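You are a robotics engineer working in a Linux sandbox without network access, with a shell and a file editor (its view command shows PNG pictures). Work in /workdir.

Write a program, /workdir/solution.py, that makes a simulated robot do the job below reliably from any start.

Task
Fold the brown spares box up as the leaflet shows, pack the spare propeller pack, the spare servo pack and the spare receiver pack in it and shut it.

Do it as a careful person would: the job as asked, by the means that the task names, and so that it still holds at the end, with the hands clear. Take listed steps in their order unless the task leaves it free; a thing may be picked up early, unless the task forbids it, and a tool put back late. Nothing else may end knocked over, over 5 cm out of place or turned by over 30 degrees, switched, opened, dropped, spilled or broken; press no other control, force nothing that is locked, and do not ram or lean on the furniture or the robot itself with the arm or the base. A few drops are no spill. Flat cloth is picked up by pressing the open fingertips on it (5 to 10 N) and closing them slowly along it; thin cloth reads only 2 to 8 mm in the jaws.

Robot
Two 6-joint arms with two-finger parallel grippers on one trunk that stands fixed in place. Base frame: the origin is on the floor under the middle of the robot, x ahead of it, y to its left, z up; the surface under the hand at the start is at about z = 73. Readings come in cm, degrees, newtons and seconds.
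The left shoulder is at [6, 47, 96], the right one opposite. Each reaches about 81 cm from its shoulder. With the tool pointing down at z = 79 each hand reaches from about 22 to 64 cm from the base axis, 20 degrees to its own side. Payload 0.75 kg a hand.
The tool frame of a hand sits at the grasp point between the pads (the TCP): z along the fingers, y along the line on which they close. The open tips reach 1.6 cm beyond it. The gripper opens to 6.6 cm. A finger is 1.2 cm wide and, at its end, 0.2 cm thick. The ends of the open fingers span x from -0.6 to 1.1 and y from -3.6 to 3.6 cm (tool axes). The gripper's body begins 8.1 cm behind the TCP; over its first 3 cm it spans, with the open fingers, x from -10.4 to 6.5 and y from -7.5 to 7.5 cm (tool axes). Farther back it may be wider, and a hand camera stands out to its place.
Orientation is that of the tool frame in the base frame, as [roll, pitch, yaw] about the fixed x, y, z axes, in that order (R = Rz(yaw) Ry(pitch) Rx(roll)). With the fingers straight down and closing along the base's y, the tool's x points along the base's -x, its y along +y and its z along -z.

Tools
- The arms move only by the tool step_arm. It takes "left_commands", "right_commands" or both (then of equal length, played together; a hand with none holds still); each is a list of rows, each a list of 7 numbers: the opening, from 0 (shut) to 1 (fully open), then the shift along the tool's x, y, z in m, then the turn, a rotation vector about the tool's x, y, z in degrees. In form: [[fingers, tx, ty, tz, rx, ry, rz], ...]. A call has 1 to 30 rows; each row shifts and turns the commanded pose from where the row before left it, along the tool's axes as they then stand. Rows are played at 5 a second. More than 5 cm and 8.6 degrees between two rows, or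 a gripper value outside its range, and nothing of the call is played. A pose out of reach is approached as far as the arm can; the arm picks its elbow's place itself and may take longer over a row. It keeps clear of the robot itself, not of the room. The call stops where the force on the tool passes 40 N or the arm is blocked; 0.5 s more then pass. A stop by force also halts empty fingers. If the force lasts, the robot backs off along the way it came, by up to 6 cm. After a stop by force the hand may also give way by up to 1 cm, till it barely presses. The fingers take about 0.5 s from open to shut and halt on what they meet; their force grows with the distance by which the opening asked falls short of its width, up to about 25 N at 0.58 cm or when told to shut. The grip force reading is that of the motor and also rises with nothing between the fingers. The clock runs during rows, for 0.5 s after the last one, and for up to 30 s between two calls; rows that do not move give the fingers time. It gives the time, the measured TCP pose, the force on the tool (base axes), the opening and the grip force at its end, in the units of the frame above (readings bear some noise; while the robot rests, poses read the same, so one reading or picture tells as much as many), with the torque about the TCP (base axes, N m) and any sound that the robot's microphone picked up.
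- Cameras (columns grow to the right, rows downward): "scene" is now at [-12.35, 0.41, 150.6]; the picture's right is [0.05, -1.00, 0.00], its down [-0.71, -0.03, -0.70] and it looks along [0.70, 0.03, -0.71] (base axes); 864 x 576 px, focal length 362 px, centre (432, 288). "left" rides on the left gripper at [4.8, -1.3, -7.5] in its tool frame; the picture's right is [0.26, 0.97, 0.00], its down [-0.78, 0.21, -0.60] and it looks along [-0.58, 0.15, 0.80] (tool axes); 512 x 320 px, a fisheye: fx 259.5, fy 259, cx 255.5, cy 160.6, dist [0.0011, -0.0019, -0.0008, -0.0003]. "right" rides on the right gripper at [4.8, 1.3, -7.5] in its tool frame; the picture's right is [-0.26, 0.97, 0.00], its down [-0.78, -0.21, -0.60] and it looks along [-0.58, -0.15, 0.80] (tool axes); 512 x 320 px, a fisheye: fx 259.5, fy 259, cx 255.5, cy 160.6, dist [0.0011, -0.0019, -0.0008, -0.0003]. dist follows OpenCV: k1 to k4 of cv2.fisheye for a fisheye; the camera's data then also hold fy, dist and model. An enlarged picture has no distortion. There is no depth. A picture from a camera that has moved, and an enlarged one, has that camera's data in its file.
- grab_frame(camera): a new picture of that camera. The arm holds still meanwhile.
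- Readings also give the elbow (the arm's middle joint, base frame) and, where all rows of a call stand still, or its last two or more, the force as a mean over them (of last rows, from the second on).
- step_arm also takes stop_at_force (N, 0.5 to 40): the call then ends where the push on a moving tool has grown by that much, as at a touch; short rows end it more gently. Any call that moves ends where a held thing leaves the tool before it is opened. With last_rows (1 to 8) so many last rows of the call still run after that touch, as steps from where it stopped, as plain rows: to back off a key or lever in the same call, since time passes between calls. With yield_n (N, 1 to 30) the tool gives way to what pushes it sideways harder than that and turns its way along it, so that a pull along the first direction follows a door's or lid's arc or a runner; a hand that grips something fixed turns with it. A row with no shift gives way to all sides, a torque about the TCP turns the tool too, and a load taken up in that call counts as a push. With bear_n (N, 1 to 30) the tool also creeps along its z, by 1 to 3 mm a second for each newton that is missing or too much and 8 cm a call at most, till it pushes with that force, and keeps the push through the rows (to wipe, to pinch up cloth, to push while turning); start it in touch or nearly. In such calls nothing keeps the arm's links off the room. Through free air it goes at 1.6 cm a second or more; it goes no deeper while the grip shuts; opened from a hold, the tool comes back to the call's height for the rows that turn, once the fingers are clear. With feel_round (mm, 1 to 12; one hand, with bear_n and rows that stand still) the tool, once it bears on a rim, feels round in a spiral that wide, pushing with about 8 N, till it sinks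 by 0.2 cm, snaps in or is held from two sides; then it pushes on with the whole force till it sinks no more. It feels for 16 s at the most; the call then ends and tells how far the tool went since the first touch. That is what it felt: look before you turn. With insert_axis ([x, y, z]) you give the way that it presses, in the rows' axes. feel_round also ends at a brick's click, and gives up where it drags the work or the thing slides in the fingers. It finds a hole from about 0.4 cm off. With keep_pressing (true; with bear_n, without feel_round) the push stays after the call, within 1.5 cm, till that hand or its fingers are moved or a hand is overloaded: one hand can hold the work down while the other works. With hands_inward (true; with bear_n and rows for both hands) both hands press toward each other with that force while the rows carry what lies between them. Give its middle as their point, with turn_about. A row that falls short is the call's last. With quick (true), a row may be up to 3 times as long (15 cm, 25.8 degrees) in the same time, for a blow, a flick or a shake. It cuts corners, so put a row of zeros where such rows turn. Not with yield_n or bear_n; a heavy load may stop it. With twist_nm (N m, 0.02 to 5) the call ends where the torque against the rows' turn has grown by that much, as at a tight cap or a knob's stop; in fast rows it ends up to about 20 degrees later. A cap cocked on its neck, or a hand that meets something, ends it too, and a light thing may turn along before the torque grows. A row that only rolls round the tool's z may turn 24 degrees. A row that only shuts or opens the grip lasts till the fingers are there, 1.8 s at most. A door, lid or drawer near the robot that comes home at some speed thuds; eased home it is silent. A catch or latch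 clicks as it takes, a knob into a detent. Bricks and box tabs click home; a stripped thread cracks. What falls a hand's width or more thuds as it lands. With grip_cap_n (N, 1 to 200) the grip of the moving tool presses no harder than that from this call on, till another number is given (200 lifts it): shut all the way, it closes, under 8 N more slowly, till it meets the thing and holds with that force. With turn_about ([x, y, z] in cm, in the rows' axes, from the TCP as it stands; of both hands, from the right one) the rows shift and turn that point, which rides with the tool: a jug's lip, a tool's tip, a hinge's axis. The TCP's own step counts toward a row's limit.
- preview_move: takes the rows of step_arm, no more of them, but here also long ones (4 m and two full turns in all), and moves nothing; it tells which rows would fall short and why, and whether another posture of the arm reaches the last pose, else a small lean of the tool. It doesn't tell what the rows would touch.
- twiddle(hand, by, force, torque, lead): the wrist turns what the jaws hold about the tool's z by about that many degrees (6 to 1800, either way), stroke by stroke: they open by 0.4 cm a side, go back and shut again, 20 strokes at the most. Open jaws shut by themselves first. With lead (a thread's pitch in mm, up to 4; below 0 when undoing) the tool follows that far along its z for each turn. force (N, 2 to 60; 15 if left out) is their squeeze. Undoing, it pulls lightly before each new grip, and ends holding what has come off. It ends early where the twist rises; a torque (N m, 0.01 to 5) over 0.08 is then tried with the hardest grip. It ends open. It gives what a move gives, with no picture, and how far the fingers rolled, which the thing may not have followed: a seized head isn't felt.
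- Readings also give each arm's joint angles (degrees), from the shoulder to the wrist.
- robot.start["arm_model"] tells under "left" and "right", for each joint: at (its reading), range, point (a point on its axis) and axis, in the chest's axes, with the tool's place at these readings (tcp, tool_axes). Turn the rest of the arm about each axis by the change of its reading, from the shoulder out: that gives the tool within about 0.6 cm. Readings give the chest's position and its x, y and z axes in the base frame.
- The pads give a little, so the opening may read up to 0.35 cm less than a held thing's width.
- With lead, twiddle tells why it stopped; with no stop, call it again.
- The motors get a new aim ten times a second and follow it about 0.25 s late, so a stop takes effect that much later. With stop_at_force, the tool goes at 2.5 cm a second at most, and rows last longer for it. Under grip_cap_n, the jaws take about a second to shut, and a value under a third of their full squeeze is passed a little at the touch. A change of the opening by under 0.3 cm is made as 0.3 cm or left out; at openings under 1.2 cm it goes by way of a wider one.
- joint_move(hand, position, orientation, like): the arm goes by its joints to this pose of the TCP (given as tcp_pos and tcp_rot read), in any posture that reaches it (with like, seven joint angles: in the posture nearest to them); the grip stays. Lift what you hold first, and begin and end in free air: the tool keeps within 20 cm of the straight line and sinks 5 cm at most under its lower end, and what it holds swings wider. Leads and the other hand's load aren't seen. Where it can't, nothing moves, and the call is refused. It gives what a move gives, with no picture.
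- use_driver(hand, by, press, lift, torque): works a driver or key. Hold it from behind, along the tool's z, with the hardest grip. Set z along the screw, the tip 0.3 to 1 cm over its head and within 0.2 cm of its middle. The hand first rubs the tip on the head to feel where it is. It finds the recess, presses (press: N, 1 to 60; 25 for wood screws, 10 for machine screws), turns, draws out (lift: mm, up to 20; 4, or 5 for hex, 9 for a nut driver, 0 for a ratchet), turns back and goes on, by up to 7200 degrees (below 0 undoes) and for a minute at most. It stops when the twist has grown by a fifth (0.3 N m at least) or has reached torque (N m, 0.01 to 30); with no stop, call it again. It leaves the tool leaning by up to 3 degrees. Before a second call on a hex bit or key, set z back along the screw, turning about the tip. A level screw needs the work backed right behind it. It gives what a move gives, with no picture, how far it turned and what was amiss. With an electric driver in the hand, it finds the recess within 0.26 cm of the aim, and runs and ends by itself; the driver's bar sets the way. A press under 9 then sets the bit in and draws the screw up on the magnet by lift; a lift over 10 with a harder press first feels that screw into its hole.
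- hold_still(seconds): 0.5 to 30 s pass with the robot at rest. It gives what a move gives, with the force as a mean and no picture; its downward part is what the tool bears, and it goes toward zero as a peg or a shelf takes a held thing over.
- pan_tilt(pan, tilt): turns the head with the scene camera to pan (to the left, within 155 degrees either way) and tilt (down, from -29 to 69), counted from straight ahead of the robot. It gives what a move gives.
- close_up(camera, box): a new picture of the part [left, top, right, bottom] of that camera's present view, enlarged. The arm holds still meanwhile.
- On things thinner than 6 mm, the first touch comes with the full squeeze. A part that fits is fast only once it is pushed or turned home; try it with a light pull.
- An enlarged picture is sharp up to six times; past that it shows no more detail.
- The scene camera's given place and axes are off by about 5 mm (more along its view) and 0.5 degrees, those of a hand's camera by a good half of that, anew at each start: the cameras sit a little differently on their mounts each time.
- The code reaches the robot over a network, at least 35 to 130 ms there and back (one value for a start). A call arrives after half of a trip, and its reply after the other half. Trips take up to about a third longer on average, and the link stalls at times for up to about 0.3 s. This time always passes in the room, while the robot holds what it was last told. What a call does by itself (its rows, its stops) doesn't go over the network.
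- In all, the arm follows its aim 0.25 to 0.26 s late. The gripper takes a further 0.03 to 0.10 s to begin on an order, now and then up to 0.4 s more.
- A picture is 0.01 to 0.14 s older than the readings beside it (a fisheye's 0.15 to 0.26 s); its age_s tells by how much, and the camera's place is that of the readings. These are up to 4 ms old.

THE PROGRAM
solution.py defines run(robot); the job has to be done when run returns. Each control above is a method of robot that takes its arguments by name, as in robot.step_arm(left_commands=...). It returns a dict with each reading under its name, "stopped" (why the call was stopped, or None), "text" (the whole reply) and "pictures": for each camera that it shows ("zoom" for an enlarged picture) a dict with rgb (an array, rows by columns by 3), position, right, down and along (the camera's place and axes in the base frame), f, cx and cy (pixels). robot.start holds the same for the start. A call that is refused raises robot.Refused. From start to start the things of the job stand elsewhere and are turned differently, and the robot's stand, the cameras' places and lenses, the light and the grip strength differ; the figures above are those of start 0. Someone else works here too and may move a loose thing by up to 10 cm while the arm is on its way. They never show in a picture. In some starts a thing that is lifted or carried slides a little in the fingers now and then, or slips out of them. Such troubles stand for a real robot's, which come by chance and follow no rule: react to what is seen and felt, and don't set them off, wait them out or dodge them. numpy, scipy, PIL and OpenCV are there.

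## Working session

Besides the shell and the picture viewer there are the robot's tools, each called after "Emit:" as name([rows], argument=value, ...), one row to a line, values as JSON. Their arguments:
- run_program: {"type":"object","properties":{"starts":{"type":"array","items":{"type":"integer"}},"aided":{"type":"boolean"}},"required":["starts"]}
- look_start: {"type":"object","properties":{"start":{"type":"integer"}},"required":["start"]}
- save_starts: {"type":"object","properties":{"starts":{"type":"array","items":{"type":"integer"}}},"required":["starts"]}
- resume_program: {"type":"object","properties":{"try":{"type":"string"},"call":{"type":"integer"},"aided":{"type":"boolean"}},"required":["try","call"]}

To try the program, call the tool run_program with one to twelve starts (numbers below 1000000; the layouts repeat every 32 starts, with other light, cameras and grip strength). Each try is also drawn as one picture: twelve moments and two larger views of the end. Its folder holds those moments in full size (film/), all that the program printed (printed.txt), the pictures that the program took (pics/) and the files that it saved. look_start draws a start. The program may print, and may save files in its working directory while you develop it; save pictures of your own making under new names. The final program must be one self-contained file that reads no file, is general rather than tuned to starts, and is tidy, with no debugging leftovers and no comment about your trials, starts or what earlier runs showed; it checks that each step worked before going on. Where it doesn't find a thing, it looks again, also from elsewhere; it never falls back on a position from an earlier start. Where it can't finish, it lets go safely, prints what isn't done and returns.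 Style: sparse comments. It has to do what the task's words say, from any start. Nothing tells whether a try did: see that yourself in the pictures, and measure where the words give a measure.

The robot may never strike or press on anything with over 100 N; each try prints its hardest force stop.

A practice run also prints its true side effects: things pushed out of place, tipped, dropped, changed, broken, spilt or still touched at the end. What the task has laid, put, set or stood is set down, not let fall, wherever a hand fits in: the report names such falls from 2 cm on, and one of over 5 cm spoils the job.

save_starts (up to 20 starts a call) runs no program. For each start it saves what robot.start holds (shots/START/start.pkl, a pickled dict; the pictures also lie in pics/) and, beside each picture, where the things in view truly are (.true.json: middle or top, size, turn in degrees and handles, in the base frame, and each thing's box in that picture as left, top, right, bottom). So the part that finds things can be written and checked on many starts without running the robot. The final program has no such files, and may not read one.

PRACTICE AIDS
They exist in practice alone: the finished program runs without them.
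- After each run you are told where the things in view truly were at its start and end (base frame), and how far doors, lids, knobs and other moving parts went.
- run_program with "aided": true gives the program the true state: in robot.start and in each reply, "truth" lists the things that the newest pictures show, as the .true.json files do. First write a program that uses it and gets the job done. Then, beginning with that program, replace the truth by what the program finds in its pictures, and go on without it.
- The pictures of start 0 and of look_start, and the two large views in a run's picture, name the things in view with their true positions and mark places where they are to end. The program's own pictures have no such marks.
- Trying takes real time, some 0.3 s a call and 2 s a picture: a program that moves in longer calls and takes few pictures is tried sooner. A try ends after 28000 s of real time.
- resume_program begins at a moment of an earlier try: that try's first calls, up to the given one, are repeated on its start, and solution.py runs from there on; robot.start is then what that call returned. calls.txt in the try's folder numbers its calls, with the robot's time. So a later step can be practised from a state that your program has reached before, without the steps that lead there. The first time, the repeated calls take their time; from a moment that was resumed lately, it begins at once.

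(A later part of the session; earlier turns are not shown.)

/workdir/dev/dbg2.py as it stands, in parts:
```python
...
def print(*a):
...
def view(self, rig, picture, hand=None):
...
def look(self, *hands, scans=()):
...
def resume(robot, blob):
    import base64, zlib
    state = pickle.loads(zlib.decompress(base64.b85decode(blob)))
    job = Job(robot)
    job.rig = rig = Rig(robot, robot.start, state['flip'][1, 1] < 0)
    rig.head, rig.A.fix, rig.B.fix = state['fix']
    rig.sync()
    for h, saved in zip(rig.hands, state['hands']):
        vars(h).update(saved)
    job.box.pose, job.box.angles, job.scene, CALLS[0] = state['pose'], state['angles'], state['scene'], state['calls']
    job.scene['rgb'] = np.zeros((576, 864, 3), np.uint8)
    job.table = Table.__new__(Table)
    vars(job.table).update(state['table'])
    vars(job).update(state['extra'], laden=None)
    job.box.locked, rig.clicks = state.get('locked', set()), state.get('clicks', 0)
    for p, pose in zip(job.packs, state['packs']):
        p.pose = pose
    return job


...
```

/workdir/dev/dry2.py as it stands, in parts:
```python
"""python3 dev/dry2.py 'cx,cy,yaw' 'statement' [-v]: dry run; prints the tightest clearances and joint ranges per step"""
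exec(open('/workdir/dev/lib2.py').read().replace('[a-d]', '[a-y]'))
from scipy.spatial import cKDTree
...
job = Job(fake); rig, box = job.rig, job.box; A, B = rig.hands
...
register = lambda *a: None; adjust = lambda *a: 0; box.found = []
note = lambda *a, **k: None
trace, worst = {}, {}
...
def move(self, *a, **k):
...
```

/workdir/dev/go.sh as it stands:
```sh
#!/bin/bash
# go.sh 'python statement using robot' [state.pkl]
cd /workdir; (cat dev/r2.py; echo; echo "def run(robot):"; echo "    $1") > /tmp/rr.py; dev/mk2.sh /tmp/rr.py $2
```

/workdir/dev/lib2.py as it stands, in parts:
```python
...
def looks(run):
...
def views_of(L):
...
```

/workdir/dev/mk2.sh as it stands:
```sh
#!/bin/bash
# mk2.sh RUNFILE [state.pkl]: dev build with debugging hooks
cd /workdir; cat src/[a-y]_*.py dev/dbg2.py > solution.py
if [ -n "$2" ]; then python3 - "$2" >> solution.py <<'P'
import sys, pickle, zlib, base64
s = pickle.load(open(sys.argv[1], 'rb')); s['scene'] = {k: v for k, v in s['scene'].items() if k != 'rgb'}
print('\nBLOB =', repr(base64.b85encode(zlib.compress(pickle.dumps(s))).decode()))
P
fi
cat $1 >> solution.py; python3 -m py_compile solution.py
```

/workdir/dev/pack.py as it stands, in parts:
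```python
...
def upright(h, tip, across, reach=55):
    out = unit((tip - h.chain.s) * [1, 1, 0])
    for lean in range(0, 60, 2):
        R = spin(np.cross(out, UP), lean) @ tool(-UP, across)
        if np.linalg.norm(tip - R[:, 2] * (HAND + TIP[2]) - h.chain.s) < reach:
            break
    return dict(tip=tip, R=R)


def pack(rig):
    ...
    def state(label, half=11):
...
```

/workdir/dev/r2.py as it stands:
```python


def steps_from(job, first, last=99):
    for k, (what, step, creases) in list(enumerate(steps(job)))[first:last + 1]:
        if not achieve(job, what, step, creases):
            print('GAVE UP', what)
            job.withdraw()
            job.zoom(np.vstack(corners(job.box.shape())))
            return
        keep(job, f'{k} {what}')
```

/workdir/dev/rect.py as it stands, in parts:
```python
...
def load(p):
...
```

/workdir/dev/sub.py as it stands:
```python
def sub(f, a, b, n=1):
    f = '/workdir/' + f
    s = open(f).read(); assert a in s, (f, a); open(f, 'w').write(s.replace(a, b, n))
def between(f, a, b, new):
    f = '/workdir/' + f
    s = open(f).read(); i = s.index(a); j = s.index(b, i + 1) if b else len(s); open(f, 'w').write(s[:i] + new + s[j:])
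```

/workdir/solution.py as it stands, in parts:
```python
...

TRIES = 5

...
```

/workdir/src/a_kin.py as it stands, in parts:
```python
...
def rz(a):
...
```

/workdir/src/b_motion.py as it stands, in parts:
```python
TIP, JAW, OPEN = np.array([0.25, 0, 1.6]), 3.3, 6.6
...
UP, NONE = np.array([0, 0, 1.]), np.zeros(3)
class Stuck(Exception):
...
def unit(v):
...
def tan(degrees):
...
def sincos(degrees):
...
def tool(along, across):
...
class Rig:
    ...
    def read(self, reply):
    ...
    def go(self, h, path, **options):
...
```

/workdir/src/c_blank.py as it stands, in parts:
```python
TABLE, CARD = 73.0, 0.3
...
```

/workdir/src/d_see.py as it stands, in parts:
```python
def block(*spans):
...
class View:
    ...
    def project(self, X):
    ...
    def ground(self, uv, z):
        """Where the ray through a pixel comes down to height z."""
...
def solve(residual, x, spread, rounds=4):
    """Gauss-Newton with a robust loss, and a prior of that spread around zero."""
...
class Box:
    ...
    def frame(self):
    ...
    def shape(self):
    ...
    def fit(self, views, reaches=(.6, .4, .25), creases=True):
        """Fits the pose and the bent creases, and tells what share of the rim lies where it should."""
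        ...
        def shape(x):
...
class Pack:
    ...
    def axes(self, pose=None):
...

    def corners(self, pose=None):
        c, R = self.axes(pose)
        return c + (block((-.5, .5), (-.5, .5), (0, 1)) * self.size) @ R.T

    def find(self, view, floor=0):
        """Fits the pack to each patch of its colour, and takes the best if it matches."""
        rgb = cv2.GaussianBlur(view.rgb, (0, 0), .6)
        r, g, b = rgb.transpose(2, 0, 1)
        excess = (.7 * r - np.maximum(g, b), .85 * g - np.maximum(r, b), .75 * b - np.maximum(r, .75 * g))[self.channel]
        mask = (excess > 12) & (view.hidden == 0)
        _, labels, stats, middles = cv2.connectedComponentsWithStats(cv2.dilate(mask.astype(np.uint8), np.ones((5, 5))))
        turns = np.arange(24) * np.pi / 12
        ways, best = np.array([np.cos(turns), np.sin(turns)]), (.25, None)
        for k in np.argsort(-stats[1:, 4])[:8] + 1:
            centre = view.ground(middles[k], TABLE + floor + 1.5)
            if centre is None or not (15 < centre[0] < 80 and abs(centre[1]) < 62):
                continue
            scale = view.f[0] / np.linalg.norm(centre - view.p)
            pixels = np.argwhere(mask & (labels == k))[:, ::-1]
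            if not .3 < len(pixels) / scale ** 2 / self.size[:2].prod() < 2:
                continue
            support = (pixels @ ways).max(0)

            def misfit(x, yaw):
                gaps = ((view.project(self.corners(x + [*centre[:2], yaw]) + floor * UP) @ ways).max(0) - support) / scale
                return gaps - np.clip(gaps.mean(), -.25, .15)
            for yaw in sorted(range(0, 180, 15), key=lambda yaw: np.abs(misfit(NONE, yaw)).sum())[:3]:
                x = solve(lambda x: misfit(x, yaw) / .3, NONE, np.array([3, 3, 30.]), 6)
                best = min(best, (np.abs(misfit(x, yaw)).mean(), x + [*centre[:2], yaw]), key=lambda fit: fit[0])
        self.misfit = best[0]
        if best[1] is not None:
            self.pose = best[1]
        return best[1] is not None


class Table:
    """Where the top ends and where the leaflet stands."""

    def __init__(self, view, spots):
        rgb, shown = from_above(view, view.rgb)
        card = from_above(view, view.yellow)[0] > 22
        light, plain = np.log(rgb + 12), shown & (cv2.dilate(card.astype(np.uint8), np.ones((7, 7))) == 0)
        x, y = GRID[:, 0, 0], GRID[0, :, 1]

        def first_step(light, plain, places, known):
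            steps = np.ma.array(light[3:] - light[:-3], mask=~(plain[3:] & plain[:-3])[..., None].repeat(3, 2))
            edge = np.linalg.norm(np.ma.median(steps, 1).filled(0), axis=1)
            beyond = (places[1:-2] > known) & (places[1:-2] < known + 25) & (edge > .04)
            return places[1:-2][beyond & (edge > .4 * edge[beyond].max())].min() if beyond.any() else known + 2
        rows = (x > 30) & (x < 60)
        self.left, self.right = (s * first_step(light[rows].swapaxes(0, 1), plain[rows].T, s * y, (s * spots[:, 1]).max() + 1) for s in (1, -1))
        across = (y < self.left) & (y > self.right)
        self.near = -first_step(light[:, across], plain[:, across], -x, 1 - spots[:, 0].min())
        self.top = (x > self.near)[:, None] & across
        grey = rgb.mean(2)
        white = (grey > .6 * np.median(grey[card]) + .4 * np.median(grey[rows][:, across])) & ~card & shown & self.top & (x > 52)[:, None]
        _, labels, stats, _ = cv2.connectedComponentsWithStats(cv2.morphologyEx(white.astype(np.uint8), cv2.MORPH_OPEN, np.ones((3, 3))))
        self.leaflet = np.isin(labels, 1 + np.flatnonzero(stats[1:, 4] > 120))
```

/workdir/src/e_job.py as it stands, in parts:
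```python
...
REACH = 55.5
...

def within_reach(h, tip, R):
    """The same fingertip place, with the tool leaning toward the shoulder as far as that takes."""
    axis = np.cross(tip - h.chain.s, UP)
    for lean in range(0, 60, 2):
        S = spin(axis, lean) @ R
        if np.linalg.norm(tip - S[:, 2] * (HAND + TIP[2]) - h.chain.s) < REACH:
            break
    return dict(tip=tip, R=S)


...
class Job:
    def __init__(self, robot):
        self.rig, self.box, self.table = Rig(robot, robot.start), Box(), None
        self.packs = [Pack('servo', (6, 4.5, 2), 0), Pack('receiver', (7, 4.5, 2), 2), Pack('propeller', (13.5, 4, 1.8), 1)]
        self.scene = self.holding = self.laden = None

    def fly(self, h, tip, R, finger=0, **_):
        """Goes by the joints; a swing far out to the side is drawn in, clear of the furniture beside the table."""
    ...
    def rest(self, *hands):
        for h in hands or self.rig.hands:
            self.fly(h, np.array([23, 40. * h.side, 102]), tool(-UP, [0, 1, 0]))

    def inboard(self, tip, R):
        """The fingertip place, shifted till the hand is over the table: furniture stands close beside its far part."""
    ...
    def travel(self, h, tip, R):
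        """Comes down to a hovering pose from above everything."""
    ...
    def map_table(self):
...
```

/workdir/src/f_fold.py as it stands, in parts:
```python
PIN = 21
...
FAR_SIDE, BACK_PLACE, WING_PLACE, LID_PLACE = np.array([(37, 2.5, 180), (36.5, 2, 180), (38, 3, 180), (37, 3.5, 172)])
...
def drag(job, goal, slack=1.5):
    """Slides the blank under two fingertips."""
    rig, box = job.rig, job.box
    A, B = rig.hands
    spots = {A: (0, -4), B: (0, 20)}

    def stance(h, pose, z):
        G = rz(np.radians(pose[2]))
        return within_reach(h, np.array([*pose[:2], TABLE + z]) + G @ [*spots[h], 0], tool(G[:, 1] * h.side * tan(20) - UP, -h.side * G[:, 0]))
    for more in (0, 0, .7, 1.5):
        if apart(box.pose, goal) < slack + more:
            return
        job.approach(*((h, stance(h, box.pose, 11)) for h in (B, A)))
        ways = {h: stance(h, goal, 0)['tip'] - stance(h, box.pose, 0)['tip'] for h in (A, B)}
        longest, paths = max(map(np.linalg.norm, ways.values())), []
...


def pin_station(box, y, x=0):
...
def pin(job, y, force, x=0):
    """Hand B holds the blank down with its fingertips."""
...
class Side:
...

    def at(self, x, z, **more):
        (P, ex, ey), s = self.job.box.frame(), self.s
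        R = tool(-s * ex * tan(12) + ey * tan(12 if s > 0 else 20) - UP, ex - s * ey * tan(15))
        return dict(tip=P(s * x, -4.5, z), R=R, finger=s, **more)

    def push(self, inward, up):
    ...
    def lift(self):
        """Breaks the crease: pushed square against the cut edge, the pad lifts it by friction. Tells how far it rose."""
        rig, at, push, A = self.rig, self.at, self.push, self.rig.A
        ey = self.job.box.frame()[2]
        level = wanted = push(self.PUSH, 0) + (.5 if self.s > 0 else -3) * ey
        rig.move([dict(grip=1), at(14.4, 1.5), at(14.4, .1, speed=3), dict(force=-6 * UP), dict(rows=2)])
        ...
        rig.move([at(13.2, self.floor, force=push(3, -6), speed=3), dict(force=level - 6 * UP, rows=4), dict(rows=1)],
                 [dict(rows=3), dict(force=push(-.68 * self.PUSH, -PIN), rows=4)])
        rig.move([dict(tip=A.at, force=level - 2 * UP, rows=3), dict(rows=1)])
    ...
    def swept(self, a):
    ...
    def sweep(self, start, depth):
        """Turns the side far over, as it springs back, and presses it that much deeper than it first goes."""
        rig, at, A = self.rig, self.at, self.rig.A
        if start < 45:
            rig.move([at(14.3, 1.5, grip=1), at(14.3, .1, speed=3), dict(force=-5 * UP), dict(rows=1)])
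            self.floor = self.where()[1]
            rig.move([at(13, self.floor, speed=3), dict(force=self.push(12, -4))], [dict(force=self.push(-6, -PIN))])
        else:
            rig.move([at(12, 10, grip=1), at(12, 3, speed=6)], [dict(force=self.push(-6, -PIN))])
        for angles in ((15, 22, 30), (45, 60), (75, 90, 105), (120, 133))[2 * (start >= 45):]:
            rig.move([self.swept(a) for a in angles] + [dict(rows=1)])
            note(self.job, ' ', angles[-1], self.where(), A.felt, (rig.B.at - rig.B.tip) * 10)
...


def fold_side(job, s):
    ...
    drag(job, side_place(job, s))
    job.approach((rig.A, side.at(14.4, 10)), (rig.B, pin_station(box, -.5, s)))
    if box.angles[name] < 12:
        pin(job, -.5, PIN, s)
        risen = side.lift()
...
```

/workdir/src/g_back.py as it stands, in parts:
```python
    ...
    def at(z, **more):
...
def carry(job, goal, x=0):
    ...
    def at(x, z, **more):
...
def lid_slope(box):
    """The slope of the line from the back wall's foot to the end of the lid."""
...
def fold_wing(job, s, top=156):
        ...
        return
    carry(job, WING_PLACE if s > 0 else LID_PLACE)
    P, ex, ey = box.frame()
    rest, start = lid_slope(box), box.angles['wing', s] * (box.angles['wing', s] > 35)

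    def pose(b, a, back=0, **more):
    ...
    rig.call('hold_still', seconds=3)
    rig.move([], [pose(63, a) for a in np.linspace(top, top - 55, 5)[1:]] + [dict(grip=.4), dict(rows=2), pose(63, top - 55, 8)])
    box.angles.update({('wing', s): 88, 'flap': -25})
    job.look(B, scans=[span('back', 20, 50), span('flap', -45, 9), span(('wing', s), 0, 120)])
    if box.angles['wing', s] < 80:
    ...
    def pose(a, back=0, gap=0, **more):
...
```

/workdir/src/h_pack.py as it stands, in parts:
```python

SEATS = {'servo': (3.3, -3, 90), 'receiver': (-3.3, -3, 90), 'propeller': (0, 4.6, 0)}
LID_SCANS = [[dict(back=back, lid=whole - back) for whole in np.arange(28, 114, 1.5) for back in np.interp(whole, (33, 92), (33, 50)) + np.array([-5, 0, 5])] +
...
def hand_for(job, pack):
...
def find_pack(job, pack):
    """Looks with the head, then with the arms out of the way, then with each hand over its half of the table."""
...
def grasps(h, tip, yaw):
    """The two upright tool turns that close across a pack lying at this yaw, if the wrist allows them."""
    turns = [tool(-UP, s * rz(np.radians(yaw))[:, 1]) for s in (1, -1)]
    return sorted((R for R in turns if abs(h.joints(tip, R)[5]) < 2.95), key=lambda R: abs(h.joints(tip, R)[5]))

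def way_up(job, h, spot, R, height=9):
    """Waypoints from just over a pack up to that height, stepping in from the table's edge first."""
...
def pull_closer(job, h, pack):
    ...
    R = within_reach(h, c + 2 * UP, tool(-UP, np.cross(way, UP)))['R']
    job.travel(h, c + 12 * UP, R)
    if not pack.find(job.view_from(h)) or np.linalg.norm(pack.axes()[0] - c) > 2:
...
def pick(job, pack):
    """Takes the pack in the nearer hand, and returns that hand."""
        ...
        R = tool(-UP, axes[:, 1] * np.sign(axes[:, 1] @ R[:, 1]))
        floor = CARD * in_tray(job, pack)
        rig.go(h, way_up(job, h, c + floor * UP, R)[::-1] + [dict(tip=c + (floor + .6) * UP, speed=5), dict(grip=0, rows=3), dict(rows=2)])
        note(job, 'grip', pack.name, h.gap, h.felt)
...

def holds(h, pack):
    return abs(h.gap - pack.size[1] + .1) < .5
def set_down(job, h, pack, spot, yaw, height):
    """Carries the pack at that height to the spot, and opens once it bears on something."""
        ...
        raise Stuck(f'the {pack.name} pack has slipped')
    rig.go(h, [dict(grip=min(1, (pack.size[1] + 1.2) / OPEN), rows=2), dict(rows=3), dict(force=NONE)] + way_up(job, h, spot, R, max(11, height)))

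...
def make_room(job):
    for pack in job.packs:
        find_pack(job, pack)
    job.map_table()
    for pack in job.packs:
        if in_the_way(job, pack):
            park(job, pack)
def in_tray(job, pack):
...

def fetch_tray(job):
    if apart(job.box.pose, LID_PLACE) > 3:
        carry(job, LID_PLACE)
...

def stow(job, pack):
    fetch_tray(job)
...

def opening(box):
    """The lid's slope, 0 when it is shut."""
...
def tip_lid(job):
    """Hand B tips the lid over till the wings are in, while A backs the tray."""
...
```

```bash
cd /workdir && python3 - <<'E'
exec(open('/workdir/dev/sub.py').read())
f = 'src/f_fold.py'
sub(f, '''    def stance(h, pose, z):
        G = rz(np.radians(pose[2]))
        return within_reach(h, np.array([*pose[:2], TABLE + z]) + G @ [*spots[h], 0], tool(G[:, 1] * h.side * tan(20) - UP, -h.side * G[:, 0]))
''', '''    def spot(h, pose):
        return np.array([*pose[:2], TABLE]) + rz(np.radians(pose[2])) @ [*spots[h], 0]

    def stance(h, pose, z):
        """A finger that pushes away from its shoulder trails, or it would jam."""
        G, outward = rz(np.radians(pose[2])), unit((spot(h, box.pose) - h.chain.s) * [1, 1, 0])
        trail = outward * np.clip((spot(h, goal) - spot(h, box.pose)) @ outward / 8, 0, .25)
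        return within_reach(h, spot(h, pose) + z * UP, tool(G[:, 1] * h.side * tan(20) - trail - UP, -h.side * G[:, 0]))
''')
sub(f, "ways = {h: stance(h, goal, 0)['tip'] - stance(h, box.pose, 0)['tip'] for h in (A, B)}", "ways = {h: spot(h, goal) - spot(h, box.pose) for h in (A, B)}")
sub(f, "    def at(self, x, z, **more):", "    def at(self, x, z, y=-4.5, **more):")
sub(f, "return dict(tip=P(s * x, -4.5, z), R=R", "return dict(tip=P(s * x, y, z), R=R")
sub(f, "rig, at, push, A = self.rig, self.at, self.push, self.rig.A", "rig, at, push, A = self.rig, functools.partial(self.at, y=-3.5), self.push, self.rig.A")
sub(f, "(.5 if self.s > 0 else -3) * ey", "1.5 * ey")
sub(f, "push(-.68 * self.PUSH, -PIN)", "push(-.9 * self.PUSH, -PIN)")
sub(f, "pin_station(box, -.5, s)", "pin_station(box, -1, s)")
sub(f, "pin(job, -.5, PIN, s)", "pin(job, -1.2, PIN, s)")
sub(f, """        rig, at, A = self.rig, self.at, self.rig.A
        if start < 45:""", """        rig, at, A = self.rig, self.at, self.rig.A
        ey = self.job.box.frame()[2]
        if start < 45:""")
sub(f, "[dict(force=self.push(-6, -PIN))])\n        else:", "[dict(rows=2), dict(force=self.push(-10, -PIN) - (1 + self.s) * ey)])\n        else:")
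sub(f, "rig.move([self.swept(a) for a in angles] + [dict(rows=1)])", "rig.move([self.swept(a) for a in angles] + [dict(rows=1)], [dict(force=self.push(-6, -PIN))] if angles[0] > 60 else [])")
sub(f, "rig.move([at(12, 10, grip=1), at(12, 3, speed=6)], [dict(force=self.push(-6, -PIN))])", "rig.move([at(12, 10, grip=1), at(12, 3, speed=6)])")

f = 'src/d_see.py'
between(f, "    def corners(self, pose=None):", "class Table:", '''    def corners(self, pose=None):
        c, R = self.axes(pose)
        return c + (block((-.5, .5), (-.5, .5), (0, 1)) * self.size) @ R.T

    def find(self, view):
        """Fits the pack, or only its top as it shows over a wall, to each patch of its colour."""
        rgb = cv2.GaussianBlur(view.rgb, (0, 0), .6)
        r, g, b = rgb.transpose(2, 0, 1)
        excess = (.7 * r - np.maximum(g, b), .85 * g - np.maximum(r, b), .75 * b - np.maximum(r, .75 * g))[self.channel]
        mask = (excess > 12) & (view.hidden == 0)
        _, labels, stats, middles = cv2.connectedComponentsWithStats(cv2.dilate(mask.astype(np.uint8), np.ones((5, 5))))
        turns = np.arange(24) * np.pi / 12
        ways, best = np.array([np.cos(turns), np.sin(turns)]), (.25, None)
        for k, part in itertools.product(np.argsort(-stats[1:, 4])[:8] + 1, (slice(None), slice(1, None, 2))):
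            centre = view.ground(middles[k], TABLE + 1.5)
            if centre is None or not (15 < centre[0] < 80 and abs(centre[1]) < 62):
                continue
            scale = view.f[0] / np.linalg.norm(centre - view.p)
            pixels = np.argwhere(mask & (labels == k))[:, ::-1]
            if not .3 < len(pixels) / scale ** 2 / self.size[:2].prod() < 2:
                continue
            support = (pixels @ ways).max(0)

            def misfit(x, yaw):
                gaps = ((view.project(self.corners(x + [*centre[:2], yaw])[part]) @ ways).max(0) - support) / scale
                return gaps - np.clip(gaps.mean(), -.25, .15)
            for yaw in sorted(range(0, 180, 15), key=lambda yaw: np.abs(misfit(NONE, yaw)).sum())[:3]:
                x = solve(lambda x: misfit(x, yaw) / .3, NONE, np.array([3, 3, 30.]), 6)
                best = min(best, (np.abs(misfit(x, yaw)).mean(), x + [*centre[:2], yaw]), key=lambda fit: fit[0])
        self.misfit = best[0]
        if best[1] is not None:
            self.pose = best[1]
        return best[1] is not None


''')

f = 'src/g_back.py'
sub(f, """    carry(job, WING_PLACE if s > 0 else LID_PLACE)
    P, ex, ey = box.frame()
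    rest, start = lid_slope(box), box.angles['wing', s] * (box.angles['wing', s] > 35)
""", """    start = box.angles['wing', s] * (box.angles['wing', s] > 35)
    carry(job, WING_PLACE if s > 0 else LID_PLACE + [0, 5 * (start > 0), 0])
    P, ex, ey = box.frame()
    rest = lid_slope(box)
""")
sub(f, """pose(63, top - 55, 8)])
    box.angles.update({('wing', s): 88, 'flap': -25})
    job.look(B, scans""", """pose(63, top - 55, 11)])
    job.rest(B)
    box.angles.update({('wing', s): 88, 'flap': -25})
    job.look(scans""")

f = 'src/h_pack.py'
sub(f, "SEATS = {'servo': (3.3, -3, 90), 'receiver': (-3.3, -3, 90), 'propeller': (0, 4.6, 0)}",
       "SEATS = {1: {'servo': (3.3, -3, 90), 'receiver': (-3.3, -3, 90), 'propeller': (0, 4.6, 0)},\n         -1: {'servo': (-3.3, 3.8, 90), 'receiver': (3.3, 3.8, 90), 'propeller': (0, -3.6, 0)}}")
sub(f, '''    turns = [tool(-UP, s * rz(np.radians(yaw))[:, 1]) for s in (1, -1)]
''', '''    turns = [within_reach(h, tip, tool(-UP, s * rz(np.radians(yaw))[:, 1]), REACH + 1.5)['R'] for s in (1, -1)]
''')
sub(f, "job.travel(h, c + 12 * UP, R)", "job.travel(h, c + 2 * UP + R @ [2, 0, -9], R)")
sub(f, """        floor = CARD * in_tray(job, pack)
        rig.go(h, way_up(job, h, c + floor * UP, R)[::-1] + [dict(tip=c + (floor + .6) * UP, speed=5),""", """        if in_tray(job, pack):
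            rig.go(h, [dict(grip=loose(pack))])
            c = c + CARD * UP
        rig.go(h, way_up(job, h, c, R)[::-1] + [dict(tip=c + .6 * UP, R=R, speed=5),""")
sub(f, "def holds(h, pack):", '''def loose(pack):
    return (pack.size[1] + 1.2) / OPEN


def holds(h, pack):''')
sub(f, "dict(grip=min(1, (pack.size[1] + 1.2) / OPEN), rows=2)", "dict(grip=loose(pack), rows=2)")
between(f, "def stow(job, pack):", "def opening(box):", '''def seat(job, pack):
    """The long pack lies at the end of the tray that is toward the hand that brings it."""
    x, y, yaw = SEATS[job.long_end][pack.name]
    return job.box.frame()[0](x, y, CARD), job.box.pose[2] + yaw


def seated(job, pack):
    find_pack(job, pack)
    spot, yaw = seat(job, pack)
    return np.linalg.norm(pack.pose[:2] - spot[:2]) < 1.3 and abs(sincos(pack.pose[2] - yaw)[0]) < .2


def stow(job, pack):
    fetch_tray(job)
    job.rest()
    if seated(job, pack):
        return
    h = pick(job, pack)
    job.look()
    P, _, ey = job.box.frame()
    over_lid = (h.tip - P(0, 0)) @ ey > 9
    set_down(job, h, pack, *seat(job, pack), np.vstack(corners(job.box.shape()))[:, 2].max() - TABLE + 3 if over_lid else 7.2)
    job.rest(h)
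    job.look()
    if not seated(job, pack):
        raise Stuck(f'the {pack.name} pack does not lie in its place')


''')
sub(f, "    job.map_table()\n", "    job.map_table()\n    job.long_end = -hand_for(job, job.packs[-1]).side\n")
sub(f, """        fetch_tray(job)
        tip_lid(job)""", """        for pack in job.packs:
            stow(job, pack)
        tip_lid(job)""")
f = 'src/e_job.py'
sub(f, "def within_reach(h, tip, R):", "def within_reach(h, tip, R, reach=REACH):")
sub(f, "- h.chain.s) < REACH:", "- h.chain.s) < reach:")
sub(f, "self.scene = self.holding = self.laden = None", "self.scene = self.holding = self.laden = self.long_end = None")
sub(f, """        for h in hands or self.rig.hands:
            self.fly(h, np.array([23, 40. * h.side, 102]), tool(-UP, [0, 1, 0]))""", """        for h in hands or self.rig.hands:
            tip = np.array([23, 40. * h.side, 102])
            if np.linalg.norm(h.tip - tip) > 1:
                self.fly(h, tip, tool(-UP, [0, 1, 0]))""")
sub('dev/dbg2.py', "vars(job).update(state['extra'], laden=None)", "vars(job).update({'long_end': int(state['flip'][1, 1]), **state['extra']}, laden=None)")
sub('dev/dry2.py', "note = lambda *a, **k: None", "note = fmt = lambda *a, **k: ''")
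E
python3 dev/dry2.py 37,2.5,180 'job.rest(); side=Side(job,-1); job.approach((A, side.at(14.4, 10)), (B, pin_station(box, -1, -1))); pin(job,-1.2,PIN,-1); side.lift()' | tail -3
python3 dev/dry2.py 43.5,6,180 'job.rest(); side=Side(job,1); job.approach((A, side.at(14.4, 10)), (B, pin_station(box, -1, 1))); pin(job,-1.2,PIN,1); side.lift(); rig.move([], unpin(job))' | tail -4
for p in 43,0.4,148 35,-2,188 50,17,210; do python3 dev/dry2.py $p 'job.rest(); drag(job, np.array([43.5,5,180]))' | tail -1; done
S='box.angles.update({"front":90,"top":80,"inner":99,"back":33,"lid":2, **{(n,s):90 for n in ("side","front ear","back ear") for s in (1,-1)}}); job.rest()'
python3 dev/dry2.py 37,3.5,172 "$S; fold_wing(job,1); fold_wing(job,-1); box.angles['wing',-1]=60; fold_wing(job,-1); box.angles['wing',1]=60; fold_wing(job,1)" | tail -6
```

```text
job.approach((A, side.at(14.4, 10)), (B, pin_station(box, -1, -1))) | j:hands 3.4
pin(job,-1.2,PIN,-1) | m:hands 3.5 m:low 2.3 m:card 2.2
side.lift() | m:hands 1.7 m:low 2.3 m:card 2.2 m:lim 6.7
job.approach((A, side.at(14.4, 10)), (B, pin_station(box, -1, 1))) | j:hands 2.8
pin(job,-1.2,PIN,1) | m:hands 3.1 m:low 2.3 m:card 2.2 m:lim 10.1
side.lift() | m:hands 1.1 m:low 2.3 m:card 2.2 m:lim 10.1
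rig.move([], unpin(job)) | m:hands 3.6 m:low 2.3 m:card 2.2 m:lim 10.1
drag(job, np.array([43.5,5,180])) | m:lim 12.2
drag(job, np.array([43.5,5,180])) | 
drag(job, np.array([43.5,5,180])) | j:leaf 1.2 j:lim 15.0
job.rest() | 
fold_wing(job,1) | m:plat 2.8 m:card 2.4 m:lim 11.6
fold_wing(job,-1) | m:card 3.2 m:part 3.0 j:part 1.4
fold_wing(job,-1) | m:part 3.7 j:part 2.8
fold_wing(job,1) | m:plat 3.8 m:q4 14.7
```

```bash
cd /workdir && python3 - <<'E'
exec(open('/workdir/dev/sub.py').read())
f = 'src/f_fold.py'
sub(f, "y=-3.5), self.push", "y=-3.7), self.push")
sub(f, "pin_station(box, -1, s)", "pin_station(box, -.7, s)")
sub(f, "pin(job, -1.2, PIN, s)", "pin(job, -.7, PIN, s)")
E
S='box.angles.update({"front":90,"top":80,"inner":99,"back":33,"lid":2, **{(n,s):90 for n in ("side","front ear","back ear") for s in (1,-1)}}); job.rest()'
python3 dev/dry2.py 37,3.5,172 "$S; fold_wing(job,-1)" -v | tail -8
python3 - <<'E'
exec(open('/workdir/dev/lib2.py').read())
import os
packs = lambda: [Pack('servo', (6, 4.5, 2), 0), Pack('receiver', (7, 4.5, 2), 2), Pack('propeller', (13.5, 4, 1.8), 1)]
def pic(f):
    d = json.load(open(f[:-4] + '.json')); d['rgb'] = np.array(Image.open(f).convert('RGB')); return d
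for run in ('081_start17', '081_start18', '080_start1'):
    L = looks(run)[-1 if run[2] == '1' else 0]; v = views_of(L)[0]
    t = time.time()
    for p in packs(): print(run, p.name, p.find(v), p.pose, round(p.misfit, 2))
    print(time.time() - t)
E
```

```text
       (18, 31, array([ 46., -36., 113.]), array([ 44., -24.,  92.]))
  m AB card 2.4 part 3.0
       (0, 24, array([ 47., -35., 102.]), array([ 46., -14.,  90.]))
  m B 
  m B 
  j B 
  j B 
fold_wing(job,-1) | j:part 1.4 m:card 2.4 m:part 3.0
081_start17 servo True [33.94  7.47 81.94] 0.02
081_start17 receiver True [40.4   6.36 79.65] 0.04
081_start17 propeller True [36.04 -0.98 -7.55] 0.05
0.1516737937927246
081_start18 servo True [33.95  7.28 81.59] 0.02
081_start18 receiver True [39.95  6.21 79.92] 0.1
081_start18 propeller True [36.03 -0.76 -8.  ] 0.05
0.11126375198364258
080_start1 servo True [33.74  7.48 82.43] 0.02
080_start1 receiver True [40.42  6.24 81.65] 0.03
080_start1 propeller True [36.  -0.7 -7.1] 0.02
0.10180902481079102
```

```bash
cd /workdir; dev/go.sh 'steps_from(Job(robot), 0)'; sed -i 's/^TRIES = 5/TRIES = 3/' solution.py
```

```text
(no output)
```

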